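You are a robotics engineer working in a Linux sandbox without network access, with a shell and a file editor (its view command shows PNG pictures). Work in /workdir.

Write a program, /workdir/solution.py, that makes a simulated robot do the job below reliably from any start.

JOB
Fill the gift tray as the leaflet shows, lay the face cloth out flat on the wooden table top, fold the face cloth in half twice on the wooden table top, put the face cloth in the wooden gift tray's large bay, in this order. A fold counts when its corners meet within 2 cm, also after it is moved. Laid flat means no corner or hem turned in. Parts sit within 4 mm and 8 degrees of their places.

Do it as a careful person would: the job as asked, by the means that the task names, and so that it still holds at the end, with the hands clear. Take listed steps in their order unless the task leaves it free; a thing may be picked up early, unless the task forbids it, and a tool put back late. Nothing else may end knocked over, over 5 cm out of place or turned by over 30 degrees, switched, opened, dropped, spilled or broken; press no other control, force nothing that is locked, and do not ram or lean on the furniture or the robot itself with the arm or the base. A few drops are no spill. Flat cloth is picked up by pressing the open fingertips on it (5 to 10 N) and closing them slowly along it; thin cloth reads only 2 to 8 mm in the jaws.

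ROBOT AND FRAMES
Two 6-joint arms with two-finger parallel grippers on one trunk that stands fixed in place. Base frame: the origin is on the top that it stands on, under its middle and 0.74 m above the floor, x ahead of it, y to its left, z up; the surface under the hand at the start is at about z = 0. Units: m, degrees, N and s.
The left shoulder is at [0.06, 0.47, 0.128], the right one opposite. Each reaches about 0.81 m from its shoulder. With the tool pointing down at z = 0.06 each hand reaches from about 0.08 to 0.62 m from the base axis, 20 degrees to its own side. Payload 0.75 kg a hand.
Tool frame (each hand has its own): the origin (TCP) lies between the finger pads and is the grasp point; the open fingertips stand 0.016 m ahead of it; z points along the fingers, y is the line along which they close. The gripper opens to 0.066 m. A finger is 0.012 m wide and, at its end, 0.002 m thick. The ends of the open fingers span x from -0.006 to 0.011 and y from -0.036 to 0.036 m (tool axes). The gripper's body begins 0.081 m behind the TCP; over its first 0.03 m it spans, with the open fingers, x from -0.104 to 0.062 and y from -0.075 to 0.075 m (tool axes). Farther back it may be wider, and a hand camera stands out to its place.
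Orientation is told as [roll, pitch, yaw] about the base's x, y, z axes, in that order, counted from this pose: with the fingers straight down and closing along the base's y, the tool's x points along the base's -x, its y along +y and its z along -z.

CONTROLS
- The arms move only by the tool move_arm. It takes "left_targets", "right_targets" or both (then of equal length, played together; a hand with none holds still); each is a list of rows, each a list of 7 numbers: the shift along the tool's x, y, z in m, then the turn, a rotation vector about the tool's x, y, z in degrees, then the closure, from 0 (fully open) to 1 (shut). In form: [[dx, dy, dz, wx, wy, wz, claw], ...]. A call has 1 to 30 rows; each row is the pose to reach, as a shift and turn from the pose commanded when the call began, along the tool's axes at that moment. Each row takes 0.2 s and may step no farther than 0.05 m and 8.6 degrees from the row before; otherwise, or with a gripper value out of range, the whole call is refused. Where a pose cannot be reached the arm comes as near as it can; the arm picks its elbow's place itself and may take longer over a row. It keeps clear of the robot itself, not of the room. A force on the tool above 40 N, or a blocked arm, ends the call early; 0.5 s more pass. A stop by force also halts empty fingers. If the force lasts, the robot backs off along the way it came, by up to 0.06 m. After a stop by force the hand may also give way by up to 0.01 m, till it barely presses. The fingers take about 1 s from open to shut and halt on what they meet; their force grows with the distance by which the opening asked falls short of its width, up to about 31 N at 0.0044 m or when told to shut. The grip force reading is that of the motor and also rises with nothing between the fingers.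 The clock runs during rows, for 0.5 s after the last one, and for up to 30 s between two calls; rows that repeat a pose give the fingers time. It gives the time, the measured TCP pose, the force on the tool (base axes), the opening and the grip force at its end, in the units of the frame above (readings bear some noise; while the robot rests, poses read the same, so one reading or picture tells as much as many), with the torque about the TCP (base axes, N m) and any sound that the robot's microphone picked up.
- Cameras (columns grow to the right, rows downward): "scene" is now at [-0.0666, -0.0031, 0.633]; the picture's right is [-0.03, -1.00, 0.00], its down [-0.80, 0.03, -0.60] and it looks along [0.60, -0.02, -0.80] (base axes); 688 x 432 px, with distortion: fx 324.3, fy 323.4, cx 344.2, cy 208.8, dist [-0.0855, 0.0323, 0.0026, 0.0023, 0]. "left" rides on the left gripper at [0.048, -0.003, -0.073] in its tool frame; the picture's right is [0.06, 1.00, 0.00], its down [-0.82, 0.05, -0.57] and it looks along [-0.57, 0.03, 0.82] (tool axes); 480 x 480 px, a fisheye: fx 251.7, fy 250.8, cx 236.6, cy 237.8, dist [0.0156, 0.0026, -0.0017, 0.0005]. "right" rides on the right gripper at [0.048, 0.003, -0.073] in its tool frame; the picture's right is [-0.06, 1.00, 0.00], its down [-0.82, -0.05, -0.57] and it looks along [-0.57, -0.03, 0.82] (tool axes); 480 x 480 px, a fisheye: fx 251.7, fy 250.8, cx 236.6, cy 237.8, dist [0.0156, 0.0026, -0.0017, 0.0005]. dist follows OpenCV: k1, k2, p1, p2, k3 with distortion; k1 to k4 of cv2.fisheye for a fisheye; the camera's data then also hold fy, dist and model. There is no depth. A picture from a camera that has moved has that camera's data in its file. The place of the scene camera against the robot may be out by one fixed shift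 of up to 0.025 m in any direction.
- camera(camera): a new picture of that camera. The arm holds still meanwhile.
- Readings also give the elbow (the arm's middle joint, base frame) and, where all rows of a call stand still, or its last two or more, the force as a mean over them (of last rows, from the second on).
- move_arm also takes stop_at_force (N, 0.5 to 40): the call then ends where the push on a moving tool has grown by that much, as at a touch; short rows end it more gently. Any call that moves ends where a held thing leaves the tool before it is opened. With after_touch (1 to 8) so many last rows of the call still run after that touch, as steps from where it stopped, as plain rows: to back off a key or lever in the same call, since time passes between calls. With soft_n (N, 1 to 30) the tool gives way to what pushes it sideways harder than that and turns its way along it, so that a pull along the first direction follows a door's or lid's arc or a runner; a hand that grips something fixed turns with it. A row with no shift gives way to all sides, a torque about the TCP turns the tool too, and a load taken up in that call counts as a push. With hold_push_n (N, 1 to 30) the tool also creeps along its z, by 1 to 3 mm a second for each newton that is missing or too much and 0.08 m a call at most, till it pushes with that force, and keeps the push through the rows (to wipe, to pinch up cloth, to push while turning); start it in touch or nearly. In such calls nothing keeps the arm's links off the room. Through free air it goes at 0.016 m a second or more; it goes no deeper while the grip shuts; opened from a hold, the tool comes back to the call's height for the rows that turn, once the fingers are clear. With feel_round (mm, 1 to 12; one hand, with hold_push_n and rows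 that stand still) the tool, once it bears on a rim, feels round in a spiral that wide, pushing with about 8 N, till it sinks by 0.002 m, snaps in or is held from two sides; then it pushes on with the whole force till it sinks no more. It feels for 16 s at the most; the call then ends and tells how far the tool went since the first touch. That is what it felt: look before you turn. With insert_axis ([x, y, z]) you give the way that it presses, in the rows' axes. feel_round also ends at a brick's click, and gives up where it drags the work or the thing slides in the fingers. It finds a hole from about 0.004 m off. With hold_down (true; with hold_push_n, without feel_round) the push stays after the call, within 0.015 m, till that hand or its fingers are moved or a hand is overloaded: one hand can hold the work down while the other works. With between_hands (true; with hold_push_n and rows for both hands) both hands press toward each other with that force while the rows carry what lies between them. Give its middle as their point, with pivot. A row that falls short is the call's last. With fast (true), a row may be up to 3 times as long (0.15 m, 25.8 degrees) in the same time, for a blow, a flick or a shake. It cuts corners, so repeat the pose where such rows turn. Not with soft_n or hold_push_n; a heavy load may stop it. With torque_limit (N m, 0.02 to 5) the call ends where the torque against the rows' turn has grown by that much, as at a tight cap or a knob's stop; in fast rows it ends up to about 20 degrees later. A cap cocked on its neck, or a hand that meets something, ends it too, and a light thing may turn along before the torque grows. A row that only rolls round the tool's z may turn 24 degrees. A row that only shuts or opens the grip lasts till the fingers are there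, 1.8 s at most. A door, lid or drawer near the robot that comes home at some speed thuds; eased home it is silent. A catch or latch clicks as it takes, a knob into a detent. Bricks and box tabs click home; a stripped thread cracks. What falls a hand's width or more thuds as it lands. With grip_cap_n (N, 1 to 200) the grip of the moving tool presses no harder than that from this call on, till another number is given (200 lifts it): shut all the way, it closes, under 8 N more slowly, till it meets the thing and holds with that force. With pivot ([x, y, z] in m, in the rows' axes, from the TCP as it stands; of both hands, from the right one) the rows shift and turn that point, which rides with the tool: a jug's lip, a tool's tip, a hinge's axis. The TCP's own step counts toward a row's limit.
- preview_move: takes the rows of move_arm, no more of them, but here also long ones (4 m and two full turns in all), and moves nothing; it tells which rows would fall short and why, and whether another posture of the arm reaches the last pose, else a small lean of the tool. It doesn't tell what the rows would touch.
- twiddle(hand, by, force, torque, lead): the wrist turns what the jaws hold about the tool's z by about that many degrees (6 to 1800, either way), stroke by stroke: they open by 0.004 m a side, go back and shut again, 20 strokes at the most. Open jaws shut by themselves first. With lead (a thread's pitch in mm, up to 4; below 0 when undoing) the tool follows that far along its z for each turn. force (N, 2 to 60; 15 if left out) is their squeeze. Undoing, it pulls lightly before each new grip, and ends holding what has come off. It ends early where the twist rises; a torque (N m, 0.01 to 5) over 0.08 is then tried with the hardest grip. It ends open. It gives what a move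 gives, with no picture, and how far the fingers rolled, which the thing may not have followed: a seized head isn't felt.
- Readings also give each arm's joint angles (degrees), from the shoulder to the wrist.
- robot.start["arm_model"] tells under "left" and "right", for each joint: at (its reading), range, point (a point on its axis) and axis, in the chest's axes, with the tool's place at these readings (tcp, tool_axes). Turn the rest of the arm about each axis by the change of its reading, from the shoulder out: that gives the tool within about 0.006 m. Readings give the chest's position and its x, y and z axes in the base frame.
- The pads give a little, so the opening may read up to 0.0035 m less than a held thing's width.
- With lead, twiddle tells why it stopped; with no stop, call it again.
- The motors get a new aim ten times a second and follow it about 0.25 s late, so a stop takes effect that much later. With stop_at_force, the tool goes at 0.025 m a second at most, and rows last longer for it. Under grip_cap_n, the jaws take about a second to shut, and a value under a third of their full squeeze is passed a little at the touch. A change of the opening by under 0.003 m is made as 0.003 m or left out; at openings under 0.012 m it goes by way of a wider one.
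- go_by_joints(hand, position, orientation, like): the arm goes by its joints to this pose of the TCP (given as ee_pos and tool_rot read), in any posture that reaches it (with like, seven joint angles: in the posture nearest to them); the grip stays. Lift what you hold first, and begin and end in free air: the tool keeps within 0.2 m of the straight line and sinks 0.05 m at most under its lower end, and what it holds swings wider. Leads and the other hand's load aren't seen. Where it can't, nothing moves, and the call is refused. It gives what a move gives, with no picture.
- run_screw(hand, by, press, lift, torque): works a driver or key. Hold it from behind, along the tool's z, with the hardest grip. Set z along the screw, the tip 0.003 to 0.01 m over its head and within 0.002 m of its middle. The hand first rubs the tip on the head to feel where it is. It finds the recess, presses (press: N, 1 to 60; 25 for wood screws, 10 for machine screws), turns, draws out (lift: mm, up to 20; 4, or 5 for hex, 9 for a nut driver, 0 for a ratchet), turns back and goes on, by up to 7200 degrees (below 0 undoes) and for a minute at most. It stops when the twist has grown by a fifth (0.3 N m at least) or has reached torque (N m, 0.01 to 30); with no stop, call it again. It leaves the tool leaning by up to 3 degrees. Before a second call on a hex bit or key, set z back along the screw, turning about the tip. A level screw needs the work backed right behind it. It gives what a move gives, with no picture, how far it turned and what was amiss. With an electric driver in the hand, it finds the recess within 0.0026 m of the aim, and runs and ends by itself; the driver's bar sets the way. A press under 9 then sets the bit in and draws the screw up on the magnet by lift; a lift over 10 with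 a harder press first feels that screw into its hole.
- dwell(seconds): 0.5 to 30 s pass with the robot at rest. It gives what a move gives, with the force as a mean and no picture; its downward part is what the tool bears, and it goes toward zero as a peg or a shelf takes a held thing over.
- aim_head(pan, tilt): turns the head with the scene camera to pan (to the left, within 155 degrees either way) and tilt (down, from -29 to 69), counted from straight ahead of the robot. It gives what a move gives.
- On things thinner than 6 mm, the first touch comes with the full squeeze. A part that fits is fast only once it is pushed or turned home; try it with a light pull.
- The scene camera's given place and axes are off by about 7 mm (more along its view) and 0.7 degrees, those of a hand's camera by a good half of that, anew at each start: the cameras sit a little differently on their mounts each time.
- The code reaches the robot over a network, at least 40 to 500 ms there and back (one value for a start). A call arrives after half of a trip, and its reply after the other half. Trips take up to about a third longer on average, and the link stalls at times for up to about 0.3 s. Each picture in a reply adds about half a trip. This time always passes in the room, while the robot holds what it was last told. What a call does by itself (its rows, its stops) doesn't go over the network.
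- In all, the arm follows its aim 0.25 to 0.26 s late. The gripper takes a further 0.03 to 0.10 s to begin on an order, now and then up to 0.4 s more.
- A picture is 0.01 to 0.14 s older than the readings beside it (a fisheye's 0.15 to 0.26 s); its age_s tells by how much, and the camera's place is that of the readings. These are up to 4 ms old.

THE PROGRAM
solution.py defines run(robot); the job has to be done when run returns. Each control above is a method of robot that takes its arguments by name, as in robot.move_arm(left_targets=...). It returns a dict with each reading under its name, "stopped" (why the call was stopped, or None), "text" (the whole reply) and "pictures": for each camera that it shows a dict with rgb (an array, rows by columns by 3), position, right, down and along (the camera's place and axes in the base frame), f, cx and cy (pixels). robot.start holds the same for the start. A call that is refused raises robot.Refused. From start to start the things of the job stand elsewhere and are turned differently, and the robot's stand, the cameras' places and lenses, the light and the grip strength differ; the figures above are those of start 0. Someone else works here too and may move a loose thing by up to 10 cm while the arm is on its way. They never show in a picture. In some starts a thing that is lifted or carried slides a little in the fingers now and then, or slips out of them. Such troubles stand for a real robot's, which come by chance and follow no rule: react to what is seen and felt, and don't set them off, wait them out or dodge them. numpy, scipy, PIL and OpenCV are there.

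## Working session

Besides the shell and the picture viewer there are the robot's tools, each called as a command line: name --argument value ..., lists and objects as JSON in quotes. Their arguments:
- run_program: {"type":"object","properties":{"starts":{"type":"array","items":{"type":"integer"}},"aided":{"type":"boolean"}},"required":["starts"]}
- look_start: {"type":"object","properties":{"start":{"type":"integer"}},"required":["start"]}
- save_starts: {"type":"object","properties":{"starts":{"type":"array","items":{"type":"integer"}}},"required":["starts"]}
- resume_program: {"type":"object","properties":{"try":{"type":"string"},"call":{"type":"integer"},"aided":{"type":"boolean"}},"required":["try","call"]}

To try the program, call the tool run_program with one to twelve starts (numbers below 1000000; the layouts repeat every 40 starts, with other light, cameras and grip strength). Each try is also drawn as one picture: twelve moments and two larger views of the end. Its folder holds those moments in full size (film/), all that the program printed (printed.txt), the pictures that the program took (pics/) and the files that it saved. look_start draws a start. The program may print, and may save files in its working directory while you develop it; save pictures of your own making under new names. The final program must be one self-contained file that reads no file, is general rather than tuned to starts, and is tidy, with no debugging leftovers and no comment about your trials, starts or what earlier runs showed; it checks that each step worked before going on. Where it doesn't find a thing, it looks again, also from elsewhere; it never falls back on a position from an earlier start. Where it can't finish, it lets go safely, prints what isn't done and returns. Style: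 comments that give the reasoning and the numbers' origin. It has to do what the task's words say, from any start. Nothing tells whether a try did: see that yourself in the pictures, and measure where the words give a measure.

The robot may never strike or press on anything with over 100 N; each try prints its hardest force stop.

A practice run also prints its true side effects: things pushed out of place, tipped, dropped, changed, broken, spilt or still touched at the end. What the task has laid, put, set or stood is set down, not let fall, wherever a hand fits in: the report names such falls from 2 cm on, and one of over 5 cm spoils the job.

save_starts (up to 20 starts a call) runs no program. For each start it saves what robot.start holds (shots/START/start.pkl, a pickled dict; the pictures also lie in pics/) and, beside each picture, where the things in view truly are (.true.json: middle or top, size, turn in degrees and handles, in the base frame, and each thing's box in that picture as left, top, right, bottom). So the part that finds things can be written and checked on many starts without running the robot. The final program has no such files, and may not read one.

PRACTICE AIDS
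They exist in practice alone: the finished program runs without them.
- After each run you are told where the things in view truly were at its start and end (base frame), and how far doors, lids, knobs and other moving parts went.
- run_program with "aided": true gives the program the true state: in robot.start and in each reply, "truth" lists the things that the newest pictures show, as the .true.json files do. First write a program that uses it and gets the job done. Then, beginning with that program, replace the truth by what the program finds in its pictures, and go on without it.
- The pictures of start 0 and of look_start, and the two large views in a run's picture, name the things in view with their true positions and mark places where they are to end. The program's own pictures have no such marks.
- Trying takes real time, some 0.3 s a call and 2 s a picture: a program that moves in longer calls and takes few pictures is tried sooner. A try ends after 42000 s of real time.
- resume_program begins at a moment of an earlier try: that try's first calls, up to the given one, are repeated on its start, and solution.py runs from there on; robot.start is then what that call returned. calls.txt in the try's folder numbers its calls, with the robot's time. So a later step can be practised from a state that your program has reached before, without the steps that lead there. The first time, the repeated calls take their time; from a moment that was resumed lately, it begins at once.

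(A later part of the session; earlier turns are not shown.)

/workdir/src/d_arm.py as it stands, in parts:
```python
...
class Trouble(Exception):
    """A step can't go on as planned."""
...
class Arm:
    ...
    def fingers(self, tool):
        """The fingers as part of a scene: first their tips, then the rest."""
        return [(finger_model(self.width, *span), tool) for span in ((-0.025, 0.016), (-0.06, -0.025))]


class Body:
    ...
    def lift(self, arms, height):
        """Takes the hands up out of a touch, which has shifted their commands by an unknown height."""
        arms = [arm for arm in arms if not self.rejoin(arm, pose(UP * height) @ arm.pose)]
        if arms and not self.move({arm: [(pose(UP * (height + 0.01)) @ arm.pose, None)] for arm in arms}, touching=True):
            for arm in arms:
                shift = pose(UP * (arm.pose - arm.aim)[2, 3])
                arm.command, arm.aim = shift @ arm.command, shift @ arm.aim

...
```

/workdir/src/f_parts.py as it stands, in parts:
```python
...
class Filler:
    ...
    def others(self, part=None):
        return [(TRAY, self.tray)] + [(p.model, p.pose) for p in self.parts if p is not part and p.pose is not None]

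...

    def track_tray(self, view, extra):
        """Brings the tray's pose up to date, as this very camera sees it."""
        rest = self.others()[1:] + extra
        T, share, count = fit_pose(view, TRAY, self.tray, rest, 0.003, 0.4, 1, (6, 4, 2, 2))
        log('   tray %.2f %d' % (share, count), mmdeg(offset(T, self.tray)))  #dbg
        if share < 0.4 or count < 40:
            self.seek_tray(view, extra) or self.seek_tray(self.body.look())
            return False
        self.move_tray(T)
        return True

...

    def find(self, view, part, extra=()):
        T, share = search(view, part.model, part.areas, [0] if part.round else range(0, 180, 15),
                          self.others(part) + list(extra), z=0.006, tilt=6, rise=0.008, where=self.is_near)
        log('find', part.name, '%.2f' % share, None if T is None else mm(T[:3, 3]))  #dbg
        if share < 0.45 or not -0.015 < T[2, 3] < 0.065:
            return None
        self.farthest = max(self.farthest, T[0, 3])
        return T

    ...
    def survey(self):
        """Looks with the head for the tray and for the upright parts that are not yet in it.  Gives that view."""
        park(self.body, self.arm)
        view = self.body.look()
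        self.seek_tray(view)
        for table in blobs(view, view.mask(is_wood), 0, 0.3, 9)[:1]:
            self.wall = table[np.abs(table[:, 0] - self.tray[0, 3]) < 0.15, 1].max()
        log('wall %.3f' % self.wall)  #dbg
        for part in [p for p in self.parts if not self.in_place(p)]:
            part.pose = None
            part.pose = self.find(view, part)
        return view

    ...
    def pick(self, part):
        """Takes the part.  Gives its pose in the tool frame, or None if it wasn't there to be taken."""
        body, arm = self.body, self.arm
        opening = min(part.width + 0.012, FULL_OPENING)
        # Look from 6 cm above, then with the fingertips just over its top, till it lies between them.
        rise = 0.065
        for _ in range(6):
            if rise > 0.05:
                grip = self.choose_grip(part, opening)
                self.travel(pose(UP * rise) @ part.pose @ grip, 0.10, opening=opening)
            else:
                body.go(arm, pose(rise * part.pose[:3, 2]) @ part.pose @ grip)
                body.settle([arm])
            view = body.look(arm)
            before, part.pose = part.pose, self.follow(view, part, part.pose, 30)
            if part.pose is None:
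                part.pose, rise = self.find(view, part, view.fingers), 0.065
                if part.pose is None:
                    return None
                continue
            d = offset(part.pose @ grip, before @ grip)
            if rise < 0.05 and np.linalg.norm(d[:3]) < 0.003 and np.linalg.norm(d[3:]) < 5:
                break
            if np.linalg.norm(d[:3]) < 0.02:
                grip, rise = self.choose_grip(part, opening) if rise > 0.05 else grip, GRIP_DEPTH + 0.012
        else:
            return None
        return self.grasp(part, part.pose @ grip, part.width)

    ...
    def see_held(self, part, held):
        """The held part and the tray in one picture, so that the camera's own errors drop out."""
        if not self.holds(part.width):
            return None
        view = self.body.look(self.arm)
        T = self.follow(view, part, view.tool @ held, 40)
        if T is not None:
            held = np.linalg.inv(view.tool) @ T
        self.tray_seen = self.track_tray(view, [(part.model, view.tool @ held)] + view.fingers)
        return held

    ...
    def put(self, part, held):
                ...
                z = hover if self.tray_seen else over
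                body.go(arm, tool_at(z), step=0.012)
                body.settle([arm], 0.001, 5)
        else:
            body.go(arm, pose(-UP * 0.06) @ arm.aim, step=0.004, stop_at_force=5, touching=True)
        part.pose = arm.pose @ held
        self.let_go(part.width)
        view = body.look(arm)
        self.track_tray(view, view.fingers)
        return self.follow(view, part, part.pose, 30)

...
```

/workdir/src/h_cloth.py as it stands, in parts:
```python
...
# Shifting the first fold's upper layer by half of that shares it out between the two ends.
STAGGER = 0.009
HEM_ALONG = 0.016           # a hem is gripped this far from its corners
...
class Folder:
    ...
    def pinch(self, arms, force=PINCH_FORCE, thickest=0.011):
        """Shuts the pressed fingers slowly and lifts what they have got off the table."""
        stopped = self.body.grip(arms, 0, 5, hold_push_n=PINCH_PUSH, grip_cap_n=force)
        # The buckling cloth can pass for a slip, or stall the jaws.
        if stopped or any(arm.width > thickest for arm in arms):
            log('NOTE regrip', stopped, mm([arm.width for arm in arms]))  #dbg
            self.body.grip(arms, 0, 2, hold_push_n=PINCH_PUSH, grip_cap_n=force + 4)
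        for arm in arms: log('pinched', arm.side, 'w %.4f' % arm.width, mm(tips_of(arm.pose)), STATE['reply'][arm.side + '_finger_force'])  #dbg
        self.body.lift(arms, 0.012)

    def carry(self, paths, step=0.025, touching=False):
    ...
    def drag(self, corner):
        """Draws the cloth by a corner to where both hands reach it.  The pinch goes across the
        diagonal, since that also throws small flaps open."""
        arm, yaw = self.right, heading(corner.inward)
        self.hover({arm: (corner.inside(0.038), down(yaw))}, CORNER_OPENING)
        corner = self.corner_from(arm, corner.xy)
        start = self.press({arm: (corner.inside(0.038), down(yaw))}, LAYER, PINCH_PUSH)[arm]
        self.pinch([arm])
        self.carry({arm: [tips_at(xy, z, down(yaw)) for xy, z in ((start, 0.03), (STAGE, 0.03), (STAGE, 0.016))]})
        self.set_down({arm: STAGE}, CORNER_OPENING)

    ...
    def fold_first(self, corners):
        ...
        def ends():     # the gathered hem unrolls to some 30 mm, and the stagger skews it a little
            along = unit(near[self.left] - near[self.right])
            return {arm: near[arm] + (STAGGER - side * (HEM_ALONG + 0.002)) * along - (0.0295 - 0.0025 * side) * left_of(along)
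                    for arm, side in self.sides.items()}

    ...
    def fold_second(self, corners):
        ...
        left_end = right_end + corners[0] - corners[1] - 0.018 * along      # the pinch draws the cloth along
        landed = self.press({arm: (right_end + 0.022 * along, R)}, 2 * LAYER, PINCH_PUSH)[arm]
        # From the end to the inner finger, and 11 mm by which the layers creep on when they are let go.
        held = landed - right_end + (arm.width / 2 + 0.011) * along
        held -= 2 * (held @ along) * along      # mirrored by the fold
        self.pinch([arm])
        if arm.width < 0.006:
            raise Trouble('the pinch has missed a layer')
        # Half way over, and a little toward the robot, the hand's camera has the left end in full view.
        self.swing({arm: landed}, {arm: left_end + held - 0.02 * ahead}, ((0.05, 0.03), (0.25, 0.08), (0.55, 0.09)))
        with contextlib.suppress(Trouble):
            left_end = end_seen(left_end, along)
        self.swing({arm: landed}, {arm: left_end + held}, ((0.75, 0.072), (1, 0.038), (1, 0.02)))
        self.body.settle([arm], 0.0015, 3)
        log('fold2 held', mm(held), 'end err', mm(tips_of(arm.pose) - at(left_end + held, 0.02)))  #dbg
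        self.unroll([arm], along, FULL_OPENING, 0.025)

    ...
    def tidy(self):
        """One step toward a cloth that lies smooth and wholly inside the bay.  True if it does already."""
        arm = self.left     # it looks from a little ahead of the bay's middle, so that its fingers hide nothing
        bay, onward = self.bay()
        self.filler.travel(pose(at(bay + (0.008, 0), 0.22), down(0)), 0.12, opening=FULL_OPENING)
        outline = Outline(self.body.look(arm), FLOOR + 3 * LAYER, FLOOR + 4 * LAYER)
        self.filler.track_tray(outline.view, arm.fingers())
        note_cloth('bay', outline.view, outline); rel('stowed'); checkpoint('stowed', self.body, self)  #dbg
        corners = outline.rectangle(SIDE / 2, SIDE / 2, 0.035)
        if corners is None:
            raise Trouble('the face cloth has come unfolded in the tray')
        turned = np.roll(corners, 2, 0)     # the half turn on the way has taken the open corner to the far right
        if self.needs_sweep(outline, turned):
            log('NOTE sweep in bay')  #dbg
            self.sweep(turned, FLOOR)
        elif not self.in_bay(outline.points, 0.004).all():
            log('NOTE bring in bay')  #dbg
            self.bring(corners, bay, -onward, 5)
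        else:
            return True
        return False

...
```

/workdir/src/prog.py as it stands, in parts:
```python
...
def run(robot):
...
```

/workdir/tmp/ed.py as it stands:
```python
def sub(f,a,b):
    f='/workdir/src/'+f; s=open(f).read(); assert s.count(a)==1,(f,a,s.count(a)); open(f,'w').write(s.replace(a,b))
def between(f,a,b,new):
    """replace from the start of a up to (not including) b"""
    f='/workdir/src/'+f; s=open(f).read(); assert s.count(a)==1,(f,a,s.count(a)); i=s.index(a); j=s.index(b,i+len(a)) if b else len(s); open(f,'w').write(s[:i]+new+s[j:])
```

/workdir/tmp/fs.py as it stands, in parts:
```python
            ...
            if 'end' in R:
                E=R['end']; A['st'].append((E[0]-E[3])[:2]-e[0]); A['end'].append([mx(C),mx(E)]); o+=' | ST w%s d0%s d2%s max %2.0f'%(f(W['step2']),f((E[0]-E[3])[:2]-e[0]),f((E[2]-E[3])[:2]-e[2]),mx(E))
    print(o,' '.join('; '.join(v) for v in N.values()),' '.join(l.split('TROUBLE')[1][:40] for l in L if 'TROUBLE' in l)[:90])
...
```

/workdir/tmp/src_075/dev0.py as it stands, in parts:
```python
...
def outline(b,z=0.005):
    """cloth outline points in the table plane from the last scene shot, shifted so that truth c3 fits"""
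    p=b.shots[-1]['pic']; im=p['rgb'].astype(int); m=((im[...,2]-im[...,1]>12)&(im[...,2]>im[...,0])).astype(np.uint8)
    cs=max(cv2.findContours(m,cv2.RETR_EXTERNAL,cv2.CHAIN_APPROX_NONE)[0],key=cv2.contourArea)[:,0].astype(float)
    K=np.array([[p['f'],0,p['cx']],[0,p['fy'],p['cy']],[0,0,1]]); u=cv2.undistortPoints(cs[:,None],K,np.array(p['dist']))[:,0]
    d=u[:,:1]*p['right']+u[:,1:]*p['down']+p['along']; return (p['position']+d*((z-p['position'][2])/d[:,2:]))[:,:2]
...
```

```bash
cd /workdir/tmp && python3 - <<'E'
from ed import *
sub('h_cloth.py',"self.filler.track_tray(outline.view, arm.fingers())","self.filler.track_tray(outline.view)")
import re
s=open('../src/f_parts.py').read()
s=s.replace("self.track_tray(view, view.fingers)","self.track_tray(view)").replace("self.track_tray(view, [(part.model, view.tool @ held)] + view.fingers)","self.track_tray(view, [(part.model, view.tool @ held)])")
s=s.replace("self.find(view, part, view.fingers)","self.find(view, part)").replace("def find(self, view, part, extra=()):","def find(self, view, part):").replace("self.others(part) + list(extra), z=0.006","self.others(part) + view.fingers, z=0.006")
open('../src/f_parts.py','w').write(s)
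sub('f_parts.py','''    def track_tray(self, view, extra):
        """Brings the tray's pose up to date, as this very camera sees it."""
        rest = self.others()[1:] + extra
''','''    def track_tray(self, view, carried=()):
        """Brings the tray's pose up to date, as this very camera sees it."""
        extra = list(carried) + view.fingers
        rest = self.others()[1:] + extra
''')
sub('h_cloth.py','''lifts what they have got off the table."""''','''lifts what they have got off the table.  Gives how thick it was."""''')
sub('h_cloth.py','''        self.body.lift(arms, 0.012)
''','''        thickness = max(arm.width for arm in arms)
        self.body.lift(arms, 0.012)
        return thickness
''')
between('h_cloth.py','''        self.pinch([arm])
        if arm.width < 0.006:''','''        # Half way over''','''        held -= 0.004 * ahead       # the upper layers will shift ahead by that on the way into the tray
        # A pinch that closes no further than 11 mm has a ridge in it that slips out, and holds that much less.
        held += np.interp(self.pinch([arm]), (0.009, 0.011), (0, 0.0105)) * along
        if arm.width < 0.0055:
            raise Trouble('the pinch has missed a layer')
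''')
sub('h_cloth.py',"(0.0295 - 0.0025 * side)","(0.028 - 0.003 * side)")
sub('h_cloth.py',"STAGGER = 0.009","STAGGER = 0.008")
s=open('fs.py').read()
s=s.replace("E=R['end'];","E=R['end']*(-1 if int(run[:3])>=80 else 1);")
open('fs.py','w').write(s)
E
cd .. && grep -n "extra" src/f_parts.py | head -20; python3 build.py dev
```

```text
49:        extra = list(carried) + view.fingers
50:        rest = self.others()[1:] + extra
54:            self.seek_tray(view, extra) or self.seek_tray(self.body.look())
59:    def seek_tray(self, view, extra=()):
64:        T, share, _ = on_table(self.tray, self.others()[1:] + list(extra))
67:            T = find_tray(view, extra)
70:            T = on_table(T, list(extra))[0]
```

run_program --starts '[25,27,28,29,30,31,32,33,34,36,37,38]' --aided true

```text
start 25: the program ran to its end; ended at 1034 s after 493 calls; force stops 0; side effects: none; picture: runs/081_start25/film.png
truly, at the start (base frame, m): wooden gift tray middle [0.316, 0.39, 0.018], turned -90.0 degrees; slatted soap dish middle [0.486, 0.485, 0.024], turned -90.0 degrees; blossom bath soap middle [0.486, 0.395, 0.021], turned -90.0 degrees; hand balm tin middle [0.486, 0.31, 0.025], turned -90.0 degrees; face cloth middle [0.46, -0.435, 0.007], its own corners [[0.451, -0.487, 0.008], [0.621, -0.57, 0.024], [0.374, -0.414, 0.008], [0.333, -0.28, 0.003]], 62% lying open; wooden table top top [0.346, 0.07, 0.0], turned -90.0 degrees; wooden gift tray's large bay top [0.316, 0.437, 0.006], turned -90.0 degrees; gift board middle [0.486, 0.4, 0.004], turned -90.0 degrees; bath gift leaflet middle [0.639, 0.486, 0.133], turned -91.0 degrees
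truly, at the end (base frame, m): wooden gift tray middle [0.311, 0.387, 0.018], turned -91.0 degrees; slatted soap dish middle [0.347, 0.286, 0.022], turned -91.0 degrees; blossom bath soap middle [0.347, 0.285, 0.045], turned -90.0 degrees; hand balm tin middle [0.254, 0.288, 0.023], turned -60.0 degrees; face cloth middle [0.315, 0.435, 0.019], its own corners [[0.371, 0.362, 0.029], [0.365, 0.35, 0.022], [0.372, 0.346, 0.017], [0.378, 0.356, 0.009]], 27% lying open; wooden table top top [0.346, 0.07, 0.0], turned -90.0 degrees; wooden gift tray's large bay top [0.312, 0.434, 0.006], turned -91.0 degrees; microwave door middle [0.346, -0.854, 0.311], turned to 0.0 degrees (shut 0.0, open 100.0); gift board middle [0.486, 0.4, 0.004], turned -90.0 degrees; bath gift leaflet middle [0.639, 0.486, 0.133], turned -91.0 degrees
truly, parts that move: microwave door turns from 0 (shut) to 100 (open) degrees: 0 at the start, 0 to 0 on the way, 0 at the end
The gift tray is filled, with the folded face cloth in its large bay.

start 27: the program ran to its end; ended at 416 s after 275 calls; force stops 0; side effects: none; picture: runs/081_start27/film.png
truly, at the start (base frame, m): wooden gift tray middle [0.316, 0.44, 0.018], turned -90.0 degrees; slatted soap dish middle [0.486, 0.535, 0.024], turned -90.0 degrees; blossom bath soap middle [0.475, 0.454, 0.021], turned -163.0 degrees; hand balm tin middle [0.363, 0.171, 0.017], turned -132.0 degrees; face cloth middle [0.496, -0.347, 0.007], its own corners [[0.489, -0.398, 0.008], [0.663, -0.473, 0.024], [0.409, -0.33, 0.008], [0.361, -0.198, 0.003]], 62% lying open; wooden table top top [0.346, 0.12, 0.0], turned -90.0 degrees; wooden gift tray's large bay top [0.316, 0.487, 0.006], turned -90.0 degrees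; gift board middle [0.486, 0.45, 0.004], turned -90.0 degrees; bath gift leaflet middle [0.636, 0.556, 0.133], turned -90.0 degrees
truly, at the end (base frame, m): wooden gift tray middle [0.316, 0.44, 0.018], turned -90.0 degrees; slatted soap dish middle [0.352, 0.34, 0.022], turned -90.0 degrees; blossom bath soap middle [0.352, 0.339, 0.045], turned -90.0 degrees; hand balm tin middle [0.26, 0.34, 0.023], turned -106.0 degrees; face cloth middle [0.316, 0.485, 0.019], its own corners [[0.37, 0.408, 0.03], [0.376, 0.397, 0.021], [0.374, 0.399, 0.015], [0.375, 0.415, 0.009]], 27% lying open; wooden table top top [0.346, 0.12, 0.0], turned -90.0 degrees; wooden gift tray's large bay top [0.316, 0.487, 0.006], turned -90.0 degrees; microwave door middle [0.346, -0.804, 0.311], turned to 0.0 degrees (shut 0.0, open 100.0); gift board middle [0.486, 0.45, 0.004], turned -90.0 degrees; bath gift leaflet middle [0.636, 0.556, 0.133], turned -90.0 degrees; top left sink unit drawer middle [0.375, -0.891, 0.047], slid to 0.0 (shut 0.0, open 0.475)
truly, parts that move: microwave door turns from 0 (shut) to 100 (open) degrees: 0 at the start, 0 to 0 on the way, 0 at the end; microwave turntable turns from 0 (shut) to 90 (open) degrees: 0 at the start, 0 to 0 on the way, 0 at the end; top left sink unit drawer slides from 0 (shut) to 475 (open) mm: 0 at the start, 0 to 0 on the way, 0 at the end
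The gift tray is filled, with the folded face cloth in its large bay.

start 28: the program ran to its end; ended at 319 s after 248 calls; force stops 0; side effects: none; picture: runs/081_start28/film.png
truly, at the start (base frame, m): wooden gift tray middle [0.316, 0.44, 0.018], turned -90.0 degrees; slatted soap dish middle [0.486, 0.535, 0.024], turned -90.0 degrees; blossom bath soap middle [0.486, 0.445, 0.021], turned -90.0 degrees; hand balm tin middle [0.486, 0.36, 0.025], turned -90.0 degrees; face cloth middle [0.427, -0.33, 0.007], its own corners [[0.411, -0.379, 0.008], [0.569, -0.484, 0.024], [0.345, -0.298, 0.008], [0.321, -0.159, 0.003]], 62% lying open; wooden table top top [0.346, 0.12, 0.0], turned -90.0 degrees; wooden gift tray's large bay top [0.316, 0.487, 0.006], turned -90.0 degrees; gift board middle [0.486, 0.45, 0.004], turned -90.0 degrees
truly, at the end (base frame, m): wooden gift tray middle [0.319, 0.439, 0.018], turned -90.0 degrees; slatted soap dish middle [0.355, 0.34, 0.022], turned -90.0 degrees; blossom bath soap middle [0.355, 0.341, 0.045], turned -90.0 degrees; hand balm tin middle [0.263, 0.338, 0.023], turned -87.0 degrees; face cloth middle [0.23, 0.016, 0.013], its own corners [[0.156, 0.078, 0.024], [0.163, 0.096, 0.014], [0.158, 0.089, 0.009], [0.164, 0.083, 0.003]], 27% lying open; wooden table top top [0.346, 0.12, 0.0], turned -90.0 degrees; wooden gift tray's large bay top [0.319, 0.486, 0.006], turned -90.0 degrees; microwave door middle [0.346, -0.804, 0.311], turned to 0.0 degrees (shut 0.0, open 100.0); gift board middle [0.486, 0.45, 0.004], turned -90.0 degrees; microwave turntable middle [0.511, -0.812, 0.219], turned to 0.0 degrees (shut 0.0, open 90.0); bath gift leaflet middle [0.636, 0.55, 0.133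], turned -90.0 degrees; top left sink unit drawer middle [0.375, -0.891, 0.047], slid to 0.0 (shut 0.0, open 0.475)
truly, parts that move: microwave door turns from 0 (shut) to 100 (open) degrees: 0 at the start, 0 to 0 on the way, 0 at the end; top left sink unit drawer slides from 0 (shut) to 475 (open) mm: 0 at the start, 0 to 0 on the way, 0 at the end; microwave turntable turns from 0 (shut) to 90 (open) degrees: 0 at the start, 0 to 0 on the way, 0 at the end
Trying again, since the right hand cannot reach [0.24 0.09 0.08]
Not done: spread the face cloth, fold it twice and put it in the large bay.  Reason: the face cloth is not laid out flat.

start 29: the program ran to its end; ended at 415 s after 290 calls; force stops 0; side effects: none; picture: runs/081_start29/film.png
truly, at the start (base frame, m): wooden gift tray middle [0.316, 0.44, 0.018], turned -90.0 degrees; slatted soap dish middle [0.486, 0.535, 0.024], turned -90.0 degrees; blossom bath soap middle [0.486, 0.445, 0.021], turned -90.0 degrees; hand balm tin middle [0.49, 0.328, 0.025], turned -98.0 degrees; face cloth middle [0.423, -0.361, 0.007], its own corners [[0.422, -0.413, 0.008], [0.603, -0.468, 0.024], [0.334, -0.355, 0.008], [0.272, -0.229, 0.003]], 62% lying open; wooden table top top [0.346, 0.12, 0.0], turned -90.0 degrees; wooden gift tray's large bay top [0.316, 0.487, 0.006], turned -90.0 degrees; gift board middle [0.486, 0.45, 0.004], turned -90.0 degrees; bath gift leaflet middle [0.636, 0.55, 0.133], turned -90.0 degrees
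truly, at the end (base frame, m): wooden gift tray middle [0.322, 0.438, 0.018], turned -89.0 degrees; slatted soap dish middle [0.359, 0.338, 0.022], turned -90.0 degrees; blossom bath soap middle [0.358, 0.337, 0.045], turned -90.0 degrees; hand balm tin middle [0.268, 0.337, 0.023], turned -100.0 degrees; face cloth middle [0.318, 0.484, 0.019], its own corners [[0.376, 0.414, 0.029], [0.372, 0.394, 0.02], [0.368, 0.396, 0.015], [0.37, 0.406, 0.009]], 27% lying open; wooden table top top [0.346, 0.12, 0.0], turned -90.0 degrees; wooden gift tray's large bay top [0.321, 0.485, 0.006], turned -89.0 degrees; microwave door middle [0.346, -0.804, 0.311], turned to 0.0 degrees (shut 0.0, open 100.0); gift board middle [0.486, 0.45, 0.004], turned -90.0 degrees; bath gift leaflet middle [0.636, 0.55, 0.133], turned -90.0 degrees; top left sink unit drawer middle [0.375, -0.891, 0.047], slid to 0.0 (shut 0.0, open 0.475)
truly, parts that move: microwave door turns from 0 (shut) to 100 (open) degrees: 0 at the start, 0 to 0 on the way, 0 at the end; top left sink unit drawer slides from 0 (shut) to 475 (open) mm: 0 at the start, 0 to 0 on the way, 0 at the end
The gift tray is filled, with the folded face cloth in its large bay.

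start 30: the program ran to its end; ended at 401 s after 262 calls; force stops 0; side effects: none; picture: runs/081_start30/film.png
truly, at the start (base frame, m): wooden gift tray middle [0.316, 0.44, 0.018], turned -90.0 degrees; slatted soap dish middle [0.486, 0.535, 0.024], turned -90.0 degrees; blossom bath soap middle [0.486, 0.445, 0.021], turned -90.0 degrees; hand balm tin middle [0.478, 0.381, 0.025], turned 85.0 degrees; face cloth middle [0.398, -0.354, 0.007], its own corners [[0.372, -0.4, 0.008], [0.506, -0.533, 0.024], [0.323, -0.306, 0.008], [0.328, -0.166, 0.003]], 62% lying open; wooden table top top [0.346, 0.12, 0.0], turned -90.0 degrees; wooden gift tray's large bay top [0.316, 0.487, 0.006], turned -90.0 degrees; gift board middle [0.486, 0.45, 0.004], turned -90.0 degrees
truly, at the end (base frame, m): wooden gift tray middle [0.319, 0.44, 0.018], turned -90.0 degrees; slatted soap dish middle [0.356, 0.341, 0.022], turned -89.0 degrees; blossom bath soap middle [0.355, 0.34, 0.045], turned -89.0 degrees; hand balm tin middle [0.264, 0.34, 0.023], turned 98.0 degrees; face cloth middle [0.323, 0.486, 0.021], its own corners [[0.376, 0.406, 0.028], [0.378, 0.396, 0.014], [0.376, 0.4, 0.009], [0.398, 0.44, 0.009]], 26% lying open; wooden table top top [0.346, 0.12, 0.0], turned -90.0 degrees; wooden gift tray's large bay top [0.319, 0.487, 0.006], turned -90.0 degrees; microwave door middle [0.346, -0.804, 0.311], turned to 0.0 degrees (shut 0.0, open 100.0); gift board middle [0.486, 0.45, 0.004], turned -90.0 degrees; bath gift leaflet middle [0.643, 0.546, 0.133], turned -91.0 degrees; top left sink unit drawer middle [0.375, -0.891, 0.047], slid to 0.0 (shut 0.0, open 0.475)
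truly, parts that move: microwave door turns from 0 (shut) to 100 (open) degrees: 0 at the start, 0 to 0 on the way, 0 at the end; top left sink unit drawer slides from 0 (shut) to 475 (open) mm: 0 at the start, 0 to 0 on the way, 0 at the end
The gift tray is filled, with the folded face cloth in its large bay.

start 31: the program ran to its end; ended at 401 s after 274 calls; force stops 0; side effects: none; picture: runs/081_start31/film.png
truly, at the start (base frame, m): wooden gift tray middle [0.31, 0.438, 0.018], turned -91.0 degrees; slatted soap dish middle [0.486, 0.535, 0.024], turned -90.0 degrees; blossom bath soap middle [0.485, 0.409, 0.021], turned 80.0 degrees; hand balm tin middle [0.467, 0.294, 0.021], turned -165.0 degrees; face cloth middle [0.471, -0.375, 0.007], its own corners [[0.458, -0.426, 0.008], [0.622, -0.521, 0.024], [0.387, -0.348, 0.008], [0.355, -0.211, 0.003]], 62% lying open; wooden table top top [0.346, 0.12, 0.0], turned -90.0 degrees; wooden gift tray's large bay top [0.311, 0.485, 0.006], turned -91.0 degrees; microwave door middle [0.346, -0.804, 0.311], turned to 0.0 degrees (shut 0.0, open 100.0); gift board middle [0.486, 0.45, 0.004], turned -90.0 degrees
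truly, at the end (base frame, m): wooden gift tray middle [0.311, 0.437, 0.018], turned -91.0 degrees; slatted soap dish middle [0.344, 0.337, 0.022], turned -91.0 degrees; blossom bath soap middle [0.343, 0.337, 0.045], turned 89.0 degrees; hand balm tin middle [0.253, 0.339, 0.023], turned -161.0 degrees; face cloth middle [0.317, 0.482, 0.021], its own corners [[0.371, 0.402, 0.023], [0.366, 0.39, 0.015], [0.365, 0.394, 0.009], [0.381, 0.437, 0.009]], 26% lying open; wooden table top top [0.346, 0.12, 0.0], turned -90.0 degrees; wooden gift tray's large bay top [0.312, 0.484, 0.006], turned -91.0 degrees; microwave door middle [0.346, -0.804, 0.311], turned to 0.0 degrees (shut 0.0, open 100.0); gift board middle [0.486, 0.45, 0.004], turned -90.0 degrees; bath gift leaflet middle [0.636, 0.55, 0.133], turned -90.0 degrees; top left sink unit drawer middle [0.375, -0.891, 0.047], slid to 0.0 (shut 0.0, open 0.475)
truly, parts that move: microwave door turns from 0 (shut) to 100 (open) degrees: 0 at the start, 0 to 0 on the way, 0 at the end; top left sink unit drawer slides from 0 (shut) to 475 (open) mm: 0 at the start, 0 to 0 on the way, 0 at the end
Trying again, since the face cloth was not held
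The gift tray is filled, with the folded face cloth in its large bay.

start 32: the program ran to its end; ended at 364 s after 262 calls; force stops 0; side effects: none; picture: runs/081_start32/film.png
truly, at the start (base frame, m): wooden gift tray middle [0.316, 0.44, 0.018], turned -90.0 degrees; slatted soap dish middle [0.486, 0.535, 0.024], turned -90.0 degrees; blossom bath soap middle [0.486, 0.445, 0.021], turned -90.0 degrees; hand balm tin middle [0.37, 0.216, 0.017], turned -141.0 degrees; face cloth middle [0.407, -0.337, 0.007], its own corners [[0.389, -0.385, 0.008], [0.541, -0.497, 0.024], [0.326, -0.3, 0.008], [0.309, -0.161, 0.003]], 62% lying open; wooden table top top [0.346, 0.12, 0.0], turned -90.0 degrees; wooden gift tray's large bay top [0.316, 0.487, 0.006], turned -90.0 degrees; gift board middle [0.486, 0.45, 0.004], turned -90.0 degrees
truly, at the end (base frame, m): wooden gift tray middle [0.316, 0.44, 0.018], turned -90.0 degrees; slatted soap dish middle [0.352, 0.341, 0.022], turned -90.0 degrees; blossom bath soap middle [0.35, 0.341, 0.045], turned -90.0 degrees; hand balm tin middle [0.259, 0.34, 0.023], turned -128.0 degrees; face cloth middle [0.242, 0.011, 0.012], its own corners [[0.163, 0.073, 0.023], [0.164, 0.086, 0.014], [0.175, 0.084, 0.008], [0.182, 0.08, 0.003]], 27% lying open; wooden table top top [0.346, 0.12, 0.0], turned -90.0 degrees; wooden gift tray's large bay top [0.316, 0.487, 0.006], turned -90.0 degrees; microwave door middle [0.346, -0.804, 0.311], turned to 0.0 degrees (shut 0.0, open 100.0); gift board middle [0.486, 0.45, 0.004], turned -90.0 degrees; microwave turntable middle [0.512, -0.812, 0.219], turned to 0.0 degrees (shut 0.0, open 90.0); bath gift leaflet middle [0.636, 0.55, 0.133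], turned -90.0 degrees
truly, parts that move: microwave door turns from 0 (shut) to 100 (open) degrees: 0 at the start, 0 to 0 on the way, 0 at the end; top left sink unit drawer slides from 0 (shut) to 475 (open) mm: 0 at the start, 0 to 0 on the way, 0 at the end; microwave turntable turns from 0 (shut) to 90 (open) degrees: 0 at the start, 0 to 0 on the way, 0 at the end
Trying again, since the right hand cannot reach [0.24 0.09 0.08]
Not done: spread the face cloth, fold it twice and put it in the large bay.  Reason: the face cloth is not laid out flat.

start 33: the program ran to its end; ended at 452 s after 298 calls; force stops 0; side effects: none; picture: runs/081_start33/film.png
truly, at the start (base frame, m): wooden gift tray middle [0.316, 0.34, 0.018], turned -90.0 degrees; slatted soap dish middle [0.486, 0.435, 0.024], turned -90.0 degrees; blossom bath soap middle [0.476, 0.332, 0.021], turned 104.0 degrees; hand balm tin middle [0.468, 0.232, 0.025], turned -146.0 degrees; face cloth middle [0.409, -0.477, 0.007], its own corners [[0.414, -0.529, 0.008], [0.6, -0.563, 0.024], [0.32, -0.48, 0.008], [0.244, -0.362, 0.003]], 62% lying open; wooden table top top [0.346, 0.02, 0.0], turned -90.0 degrees; wooden gift tray's large bay top [0.316, 0.387, 0.006], turned -90.0 degrees; gift board middle [0.486, 0.35, 0.004], turned -90.0 degrees
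truly, at the end (base frame, m): wooden gift tray middle [0.317, 0.34, 0.018], turned -90.0 degrees; slatted soap dish middle [0.353, 0.239, 0.022], turned -90.0 degrees; blossom bath soap middle [0.351, 0.238, 0.045], turned 90.0 degrees; hand balm tin middle [0.261, 0.241, 0.023], turned -136.0 degrees; face cloth middle [0.316, 0.38, 0.019], its own corners [[0.368, 0.296, 0.031], [0.369, 0.287, 0.024], [0.361, 0.294, 0.015], [0.362, 0.303, 0.009]], 27% lying open; wooden table top top [0.346, 0.02, 0.0], turned -90.0 degrees; wooden gift tray's large bay top [0.317, 0.387, 0.006], turned -90.0 degrees; bath gift leaflet middle [0.636, 0.45, 0.133], turned -90.0 degrees; microwave door middle [0.346, -0.904, 0.311], turned to 0.0 degrees (shut 0.0, open 100.0); gift board middle [0.486, 0.35, 0.004], turned -90.0 degrees
truly, parts that move: microwave door turns from 0 (shut) to 100 (open) degrees: 0 at the start, 0 to 0 on the way, 0 at the end
The gift tray is filled, with the folded face cloth in its large bay.

start 34: the program ran to its end; ended at 350 s after 271 calls; force stops 0; side effects: none; picture: runs/081_start34/film.png
truly, at the start (base frame, m): wooden gift tray middle [0.316, 0.44, 0.018], turned -90.0 degrees; slatted soap dish middle [0.486, 0.535, 0.024], turned -90.0 degrees; blossom bath soap middle [0.486, 0.445, 0.021], turned -90.0 degrees; hand balm tin middle [0.486, 0.36, 0.025], turned -90.0 degrees; face cloth middle [0.389, -0.367, 0.007], its own corners [[0.374, -0.417, 0.008], [0.534, -0.518, 0.024], [0.305, -0.337, 0.008], [0.279, -0.199, 0.003]], 62% lying open; wooden table top top [0.346, 0.12, 0.0], turned -90.0 degrees; wooden gift tray's large bay top [0.316, 0.487, 0.006], turned -90.0 degrees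; gift board middle [0.486, 0.45, 0.004], turned -90.0 degrees; bath gift leaflet middle [0.636, 0.55, 0.133], turned -90.0 degrees
truly, at the end (base frame, m): wooden gift tray middle [0.315, 0.44, 0.018], turned -90.0 degrees; slatted soap dish middle [0.35, 0.341, 0.022], turned -90.0 degrees; blossom bath soap middle [0.348, 0.342, 0.045], turned -90.0 degrees; hand balm tin middle [0.259, 0.34, 0.023], turned -86.0 degrees; face cloth middle [0.313, 0.483, 0.019], its own corners [[0.362, 0.401, 0.031], [0.358, 0.39, 0.024], [0.358, 0.395, 0.016], [0.368, 0.406, 0.009]], 27% lying open; wooden table top top [0.346, 0.12, 0.0], turned -90.0 degrees; wooden gift tray's large bay top [0.315, 0.487, 0.006], turned -90.0 degrees; microwave door middle [0.346, -0.804, 0.311], turned to 0.0 degrees (shut 0.0, open 100.0); gift board middle [0.486, 0.45, 0.004], turned -90.0 degrees; bath gift leaflet middle [0.636, 0.55, 0.133], turned -90.0 degrees; top left sink unit drawer middle [0.375, -0.891, 0.047], slid to 0.0 (shut 0.0, open 0.475)
truly, parts that move: microwave door turns from 0 (shut) to 100 (open) degrees: 0 at the start, 0 to 0 on the way, 0 at the end; top left sink unit drawer slides from 0 (shut) to 475 (open) mm: 0 at the start, 0 to 0 on the way, 0 at the end
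The gift tray is filled, with the folded face cloth in its large bay.

start 36: the program ran to its end; ended at 418 s after 268 calls; force stops 0; side effects: none; picture: runs/081_start36/film.png
truly, at the start (base frame, m): wooden gift tray middle [0.316, 0.44, 0.018], turned -90.0 degrees; slatted soap dish middle [0.486, 0.535, 0.024], turned -90.0 degrees; blossom bath soap middle [0.486, 0.445, 0.021], turned -90.0 degrees; hand balm tin middle [0.471, 0.298, 0.022], turned -163.0 degrees; face cloth middle [0.444, -0.357, 0.007], its own corners [[0.415, -0.4, 0.008], [0.537, -0.544, 0.024], [0.374, -0.302, 0.008], [0.391, -0.163, 0.003]], 62% lying open; wooden table top top [0.346, 0.12, 0.0], turned -90.0 degrees; wooden gift tray's large bay top [0.316, 0.487, 0.006], turned -90.0 degrees; gift board middle [0.486, 0.45, 0.004], turned -90.0 degrees; bath gift leaflet middle [0.636, 0.55, 0.133], turned -90.0 degrees
truly, at the end (base frame, m): wooden gift tray middle [0.316, 0.44, 0.018], turned -90.0 degrees; slatted soap dish middle [0.352, 0.339, 0.022], turned -90.0 degrees; blossom bath soap middle [0.351, 0.339, 0.045], turned -90.0 degrees; hand balm tin middle [0.26, 0.341, 0.023], turned -152.0 degrees; face cloth middle [0.317, 0.483, 0.02], its own corners [[0.377, 0.408, 0.029], [0.37, 0.396, 0.019], [0.37, 0.397, 0.014], [0.376, 0.419, 0.009]], 26% lying open; wooden table top top [0.346, 0.12, 0.0], turned -90.0 degrees; wooden gift tray's large bay top [0.316, 0.487, 0.006], turned -90.0 degrees; microwave door middle [0.346, -0.804, 0.311], turned to 0.0 degrees (shut 0.0, open 100.0); gift board middle [0.486, 0.45, 0.004], turned -90.0 degrees; microwave turntable middle [0.512, -0.812, 0.219], turned to 0.0 degrees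 (shut 0.0, open 90.0); bath gift leaflet middle [0.636, 0.55, 0.133], turned -90.0 degrees; top left sink unit drawer middle [0.375, -0.891, 0.047], slid to 0.0 (shut 0.0, open 0.475)
truly, parts that move: microwave door turns from 0 (shut) to 100 (open) degrees: 0 at the start, 0 to 0 on the way, 0 at the end; top left sink unit drawer slides from 0 (shut) to 475 (open) mm: 0 at the start, 0 to 0 on the way, 0 at the end; microwave turntable turns from 0 (shut) to 90 (open) degrees: 0 at the start, 0 to 0 on the way, 0 at the end
The gift tray is filled, with the folded face cloth in its large bay.

start 37: the program ran to its end; ended at 446 s after 255 calls; force stops 0; side effects: none; picture: runs/081_start37/film.png
truly, at the start (base frame, m): wooden gift tray middle [0.308, 0.438, 0.018], turned -93.0 degrees; slatted soap dish middle [0.486, 0.535, 0.024], turned -90.0 degrees; blossom bath soap middle [0.486, 0.445, 0.021], turned -90.0 degrees; hand balm tin middle [0.486, 0.377, 0.025], turned -120.0 degrees; face cloth middle [0.419, -0.39, 0.007], its own corners [[0.413, -0.442, 0.008], [0.589, -0.513, 0.024], [0.332, -0.375, 0.008], [0.281, -0.244, 0.003]], 62% lying open; wooden table top top [0.346, 0.12, 0.0], turned -90.0 degrees; wooden gift tray's large bay top [0.311, 0.485, 0.006], turned -93.0 degrees; gift board middle [0.486, 0.45, 0.004], turned -90.0 degrees; bath gift leaflet middle [0.636, 0.55, 0.133], turned -90.0 degrees
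truly, at the end (base frame, m): wooden gift tray middle [0.31, 0.439, 0.018], turned -93.0 degrees; slatted soap dish middle [0.341, 0.337, 0.022], turned -93.0 degrees; blossom bath soap middle [0.34, 0.338, 0.045], turned -93.0 degrees; hand balm tin middle [0.249, 0.341, 0.023], turned -116.0 degrees; face cloth middle [0.312, 0.49, 0.021], its own corners [[0.372, 0.413, 0.025], [0.364, 0.402, 0.014], [0.367, 0.405, 0.009], [0.374, 0.436, 0.009]], 26% lying open; wooden table top top [0.346, 0.12, 0.0], turned -90.0 degrees; wooden gift tray's large bay top [0.312, 0.486, 0.006], turned -93.0 degrees; microwave door middle [0.346, -0.804, 0.311], turned to 0.0 degrees (shut 0.0, open 100.0); gift board middle [0.486, 0.45, 0.004], turned -90.0 degrees; bath gift leaflet middle [0.636, 0.55, 0.133], turned -90.0 degrees; top left sink unit drawer middle [0.375, -0.891, 0.047], slid to 0.0 (shut 0.0, open 0.475)
truly, parts that move: microwave door turns from 0 (shut) to 100 (open) degrees: 0 at the start, 0 to 0 on the way, 0 at the end; top left sink unit drawer slides from 0 (shut) to 475 (open) mm: 0 at the start, 0 to 0 on the way, 0 at the end
The gift tray is filled, with the folded face cloth in its large bay.

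start 38: the program ran to its end; ended at 374 s after 248 calls; force stops 0; side effects: none; picture: runs/081_start38/film.png
truly, at the start (base frame, m): wooden gift tray middle [0.316, 0.44, 0.018], turned -90.0 degrees; slatted soap dish middle [0.486, 0.535, 0.024], turned -90.0 degrees; blossom bath soap middle [0.486, 0.445, 0.021], turned -90.0 degrees; hand balm tin middle [0.476, 0.376, 0.025], turned 140.0 degrees; face cloth middle [0.479, -0.377, 0.007], its own corners [[0.459, -0.425, 0.008], [0.608, -0.541, 0.024], [0.399, -0.338, 0.008], [0.386, -0.198, 0.003]], 62% lying open; wooden table top top [0.346, 0.12, 0.0], turned -90.0 degrees; wooden gift tray's large bay top [0.316, 0.487, 0.006], turned -90.0 degrees; gift board middle [0.486, 0.45, 0.004], turned -90.0 degrees; bath gift leaflet middle [0.636, 0.55, 0.133], turned -90.0 degrees
truly, at the end (base frame, m): wooden gift tray middle [0.316, 0.44, 0.018], turned -90.0 degrees; slatted soap dish middle [0.352, 0.34, 0.022], turned -90.0 degrees; blossom bath soap middle [0.351, 0.339, 0.045], turned -90.0 degrees; hand balm tin middle [0.26, 0.341, 0.023], turned 146.0 degrees; face cloth middle [0.32, 0.484, 0.02], its own corners [[0.376, 0.41, 0.031], [0.381, 0.399, 0.017], [0.372, 0.398, 0.013], [0.375, 0.42, 0.009]], 25% lying open; wooden table top top [0.346, 0.12, 0.0], turned -90.0 degrees; wooden gift tray's large bay top [0.316, 0.487, 0.006], turned -90.0 degrees; microwave door middle [0.346, -0.804, 0.311], turned to 0.0 degrees (shut 0.0, open 100.0); gift board middle [0.486, 0.45, 0.004], turned -90.0 degrees; bath gift leaflet middle [0.636, 0.55, 0.133], turned -90.0 degrees; top left sink unit drawer middle [0.375, -0.891, 0.047], slid to 0.0 (shut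 0.0, open 0.475)
truly, parts that move: microwave door turns from 0 (shut) to 100 (open) degrees: 0 at the start, 0 to 0 on the way, 0 at the end; top left sink unit drawer slides from 0 (shut) to 475 (open) mm: 0 at the start, 0 to 0 on the way, 0 at the end
The gift tray is filled, with the folded face cloth in its large bay.
```

```bash
cd /workdir; python3 tmp/fs.py 081 | cut -c1-230; grep -H "PARTS\|GAVE" runs/081*/log.txt | cut -c15-
```

```text
081/25   F1 w(  5,  4) L( -2,  8) R(  2,  9) | F2 w(  8) c0(  2,-36) c1( -6,  3) c2( -6,  8) max 45 | ST w( 21) d0(  5, 30) d2( 12,  2) max 16 sweep; sweep; sweep 
081/27   F1 w(  5,  5) L( -3, 13) R( -4, 12) | F2 w(  7) c0( -3,  5) c1(-10, 15) c2( -5, 13) max 18 | ST w( 15) d0(  8,  2) d2(  6,  3) max 18 regrip slip [25.5] 
081/28   F1 w(  5,  4) L( -8, -2) R(-12, 15) regrip slip [8.2 7.5] regrip None [11.9]  the right hand cannot reach [0.24 0.09 
081/29   F1 w(  5,  6) L( -5,  2) R(  4,  5) | F2 w( 11) c0(-16,-12) c1(-11,  8) c2( -8,  2) max 21 | ST w( 20) d0( 10,  4) d2( 10,  8) max 20  
081/30   F1 w(  6,  6) L( -1,  9) R(  1, 12) | F2 w(  8) c0( -5,  1) c1( -9, 13) c2( -4,  9) max 16 | ST w( 22) d0( 27, 33) d2( 26, 31) max 48  
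081/31   F1 w(  5,  5) L( -4,  6) R(  1,  9) | F2 w(  7) c0(-11, -0) c1(-10, 12) c2( -6,  7) max 16 | ST w( 22) d0( 21, 35) d2( 22, 36) max 49   the face cloth was not held
081/32   F1 w(  5,  4) L( -6, -5) R(-12,  5) regrip slip [8.4 8.7] regrip None [19.0]  the right hand cannot reach [0.24 0.09 
081/33   F1 w(  5,  5) L( -4,  8) R( -1,  9) | F2 w( 12) c0( -7, 14) c1(-14, 18) c2( -6,  8) max 23 | ST w( 21) d0(  1, -7) d2(  7,  1) max 17 regrip None [15.2] 
081/34   F1 w(  5,  6) L( -2,  6) R( -1, 10) | F2 w(  9) c0(-12, -4) c1(-11,  8) c2( -6,  6) max 14 | ST w( 21) d0( 18,  9) d2( 16,  5) max 19  
081/36   F1 w(  5,  4) L( -3,  7) R(  2, 12) | F2 w(  9) c0( -9,  1) c1( -9, 10) c2( -6,  7) max 13 | ST w( 20) d0(  8, 10) d2( 12, 15) max 24 regrip slip [16.6 14.2] 
081/37   F1 w(  5,  5) L( -3,  4) R(  1,  8) | F2 w(  8) c0( -8, -3) c1( -8,  9) c2( -6,  4) max 12 | ST w( 20) d0( 10, 26) d2( 13, 27) max 35  
081/38   F1 w(  5,  4) L( -5,  8) R( -5, 15) | F2 w(  9) c0( -8,  1) c1(-18,  7) c2( -7,  8) max 19 | ST w( 22) d0(  7,  9) d2( 10, 14) max 22 regrip slip [8.3 10.1] 
f1L ( -4,  5)+-(  2,  5) f1R ( -2, 10)+-(  5,  3) e2 ( -8, -3)+-(  5, 13) c1 (-11, 10)+-(  3,  4) st ( 12, 15)+-(  8, 14) end ( 20, 27)+-(  9, 12)
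25/log.txt:493 1032.7 PARTS  dish [0.4 1.5 22] y0 t0 soap [1.4 1.5 45] y1 t0 tin [-0 0.7 23] y31 t0
27/log.txt:275 416.0 PARTS  dish [-0 -0.3 22] y0 t0 soap [1 -0.3 45] y0 t0 tin [-0 -0 23] y-16 t0
28/log.txt:247 311.5 GAVE UP the face cloth is not laid out flat
28/log.txt:248 311.5 PARTS  dish [-1 -0.3 22] y0 t0 soap [-2 -0.3 45] y0 t0 tin [1 -0 23] y3 t0
29/log.txt:290 414.3 PARTS  dish [0.6 -1.1 22] y-1 t0 soap [1.6 -2.1 45] y-1 t0 tin [0 0.2 23] y-11 t0
30/log.txt:262 400.0 PARTS  dish [-1 0.7 22] y1 t0 soap [-0 -0.3 45] y1 t0 tin [-0 1 23] y8 t0
31/log.txt:274 400.2 PARTS  dish [-0.6 -1.6 22] y0 t0 soap [-0.6 -2.6 45] y0 t0 tin [-1 -0.3 23] y-70 t0
32/log.txt:261 356.7 GAVE UP the face cloth is not laid out flat
32/log.txt:262 356.7 PARTS  dish [-1 -0.3 22] y0 t0 soap [-1 -2.3 45] y0 t0 tin [-0 -1 23] y-38 t0
33/log.txt:298 451.8 PARTS  dish [1 -0.3 22] y0 t0 soap [2 -2.3 45] y0 t0 tin [-1 0 23] y-46 t0
34/log.txt:271 349.6 PARTS  dish [-1 -1.3 22] y0 t0 soap [-2 -3.3 45] y0 t0 tin [-0 -0 23] y4 t0
36/log.txt:268 417.5 PARTS  dish [1 -0.3 22] y0 t0 soap [1 -1.3 45] y0 t0 tin [-1 -0 23] y-62 t0
37/log.txt:255 444.6 PARTS  dish [0.2 -0 22] y0 t0 soap [-0.7 -1.1 45] y0 t0 tin [1.1 0.2 23] y-23 t0
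38/log.txt:248 373.0 PARTS  dish [-0 -0.3 22] y0 t0 soap [1 -1.3 45] y0 t0 tin [-1 -0 23] y56 t0
```

```bash
cd /workdir; grep -H "REL hang" runs/08[01]*/log.txt | cut -c6- | sed 's#/log.txt:[0-9]* [0-9.]*##'; python3 tmp/pp.py 4 320 $(for s in 30 31 37 27; do echo 081_start$s:$(grep "REL hang" runs/081_start$s/log.txt | awk '{print $1}'); done) $(for s in 30 31 37 27; do echo 081_start$s:$(grep "REL stowed" runs/081_start$s/log.txt | awk '{print $1}'); done)
```

```text
080_start1 REL hang [[47, -20, 33], [33, -27, 18], [6, -13, 8]] [443.0 438.0 96.0] max 51 top 0.251 0.12
080_start10 REL hang [[42, -11, 30], [23, -16, 18], [18, -13, 7]] [459.0 418.0 96.0] max 43 top 0.253 0.12
080_start13 REL hang [[57, -17, 31], [40, -22, 23], [18, -19, 9]] [439.0 450.0 93.0] max 59 top 0.25 0.12
080_start15 REL hang [[46, -28, 40], [24, -26, 27], [2, -14, 10]] [446.0 425.0 93.0] max 54 top 0.25 0.13
080_start16 REL hang [[44, -18, 37], [28, -22, 22], [12, -17, 8]] [449.0 421.0 100.0] max 48 top 0.257 0.12
080_start18 REL hang [[44, -16, 35], [21, -6, 15], [20, -14, 9]] [461.0 425.0 91.0] max 47 top 0.249 0.12
080_start19 REL hang [[35, 3, 29], [25, -7, 14], [11, -7, 10]] [464.0 406.0 103.0] max 35 top 0.252 0.11
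080_start20 REL hang [[50, -10, 45], [24, -15, 21], [22, -12, 8]] [457.0 387.0 96.0] max 51 top 0.258 0.12
080_start21 REL hang [[36, 4, 31], [30, -6, 20], [23, -2, 10]] [471.0 343.0 91.0] max 36 top 0.248 0.12
080_start22 REL hang [[38, -13, 27], [25, -13, 12], [18, -11, 4]] [457.0 422.0 96.0] max 40 top 0.251 0.12
080_start4 REL hang [[42, -16, 22], [27, -28, 25], [12, -18, 8]] [451.0 436.0 95.0] max 45 top 0.257 0.12
080_start8 REL hang [[45, -17, 52], [35, -22, 28], [25, -12, 9]] [470.0 379.0 92.0] max 48 top 0.252 0.12
081_start25 REL hang [[68, 104, 42], [27, -17, 36], [24, -5, 8]] [475.0 360.0 94.0] max 128 top 0.248 0.12
081_start27 REL hang [[40, -23, 24], [33, -29, 11], [11, -20, 5]] [450.0 436.0 93.0] max 46 top 0.249 0.12
081_start29 REL hang [[44, -11, 18], [30, -29, 18], [11, -18, 11]] [454.0 432.0 98.0] max 45 top 0.249 0.12
081_start30 REL hang [[41, -34, 38], [30, -41, 26], [25, -33, 21]] [469.0 448.0 84.0] max 53 top 0.252 0.12
081_start31 REL hang [[45, -46, 28], [34, -50, 18], [13, -37, 14]] [443.0 452.0 88.0] max 64 top 0.246 0.11
081_start33 REL hang [[42, -28, 14], [35, -30, 2], [13, -16, 4]] [443.0 331.0 99.0] max 50 top 0.244 0.11
081_start34 REL hang [[51, -21, 42], [36, -23, 23], [22, -9, 11]] [463.0 418.0 95.0] max 55 top 0.251 0.12
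081_start36 REL hang [[57, -19, 27], [32, -28, 22], [30, -18, 7]] [464.0 430.0 97.0] max 60 top 0.253 0.12
081_start37 REL hang [[54, -57, 29], [37, -50, 14], [24, -43, 5]] [441.0 455.0 100.0] max 79 top 0.251 0.12
081_start38 REL hang [[38, -35, 16], [26, -40, 2], [10, -30, 6]] [449.0 454.0 93.0] max 52 top 0.241 0.12
```

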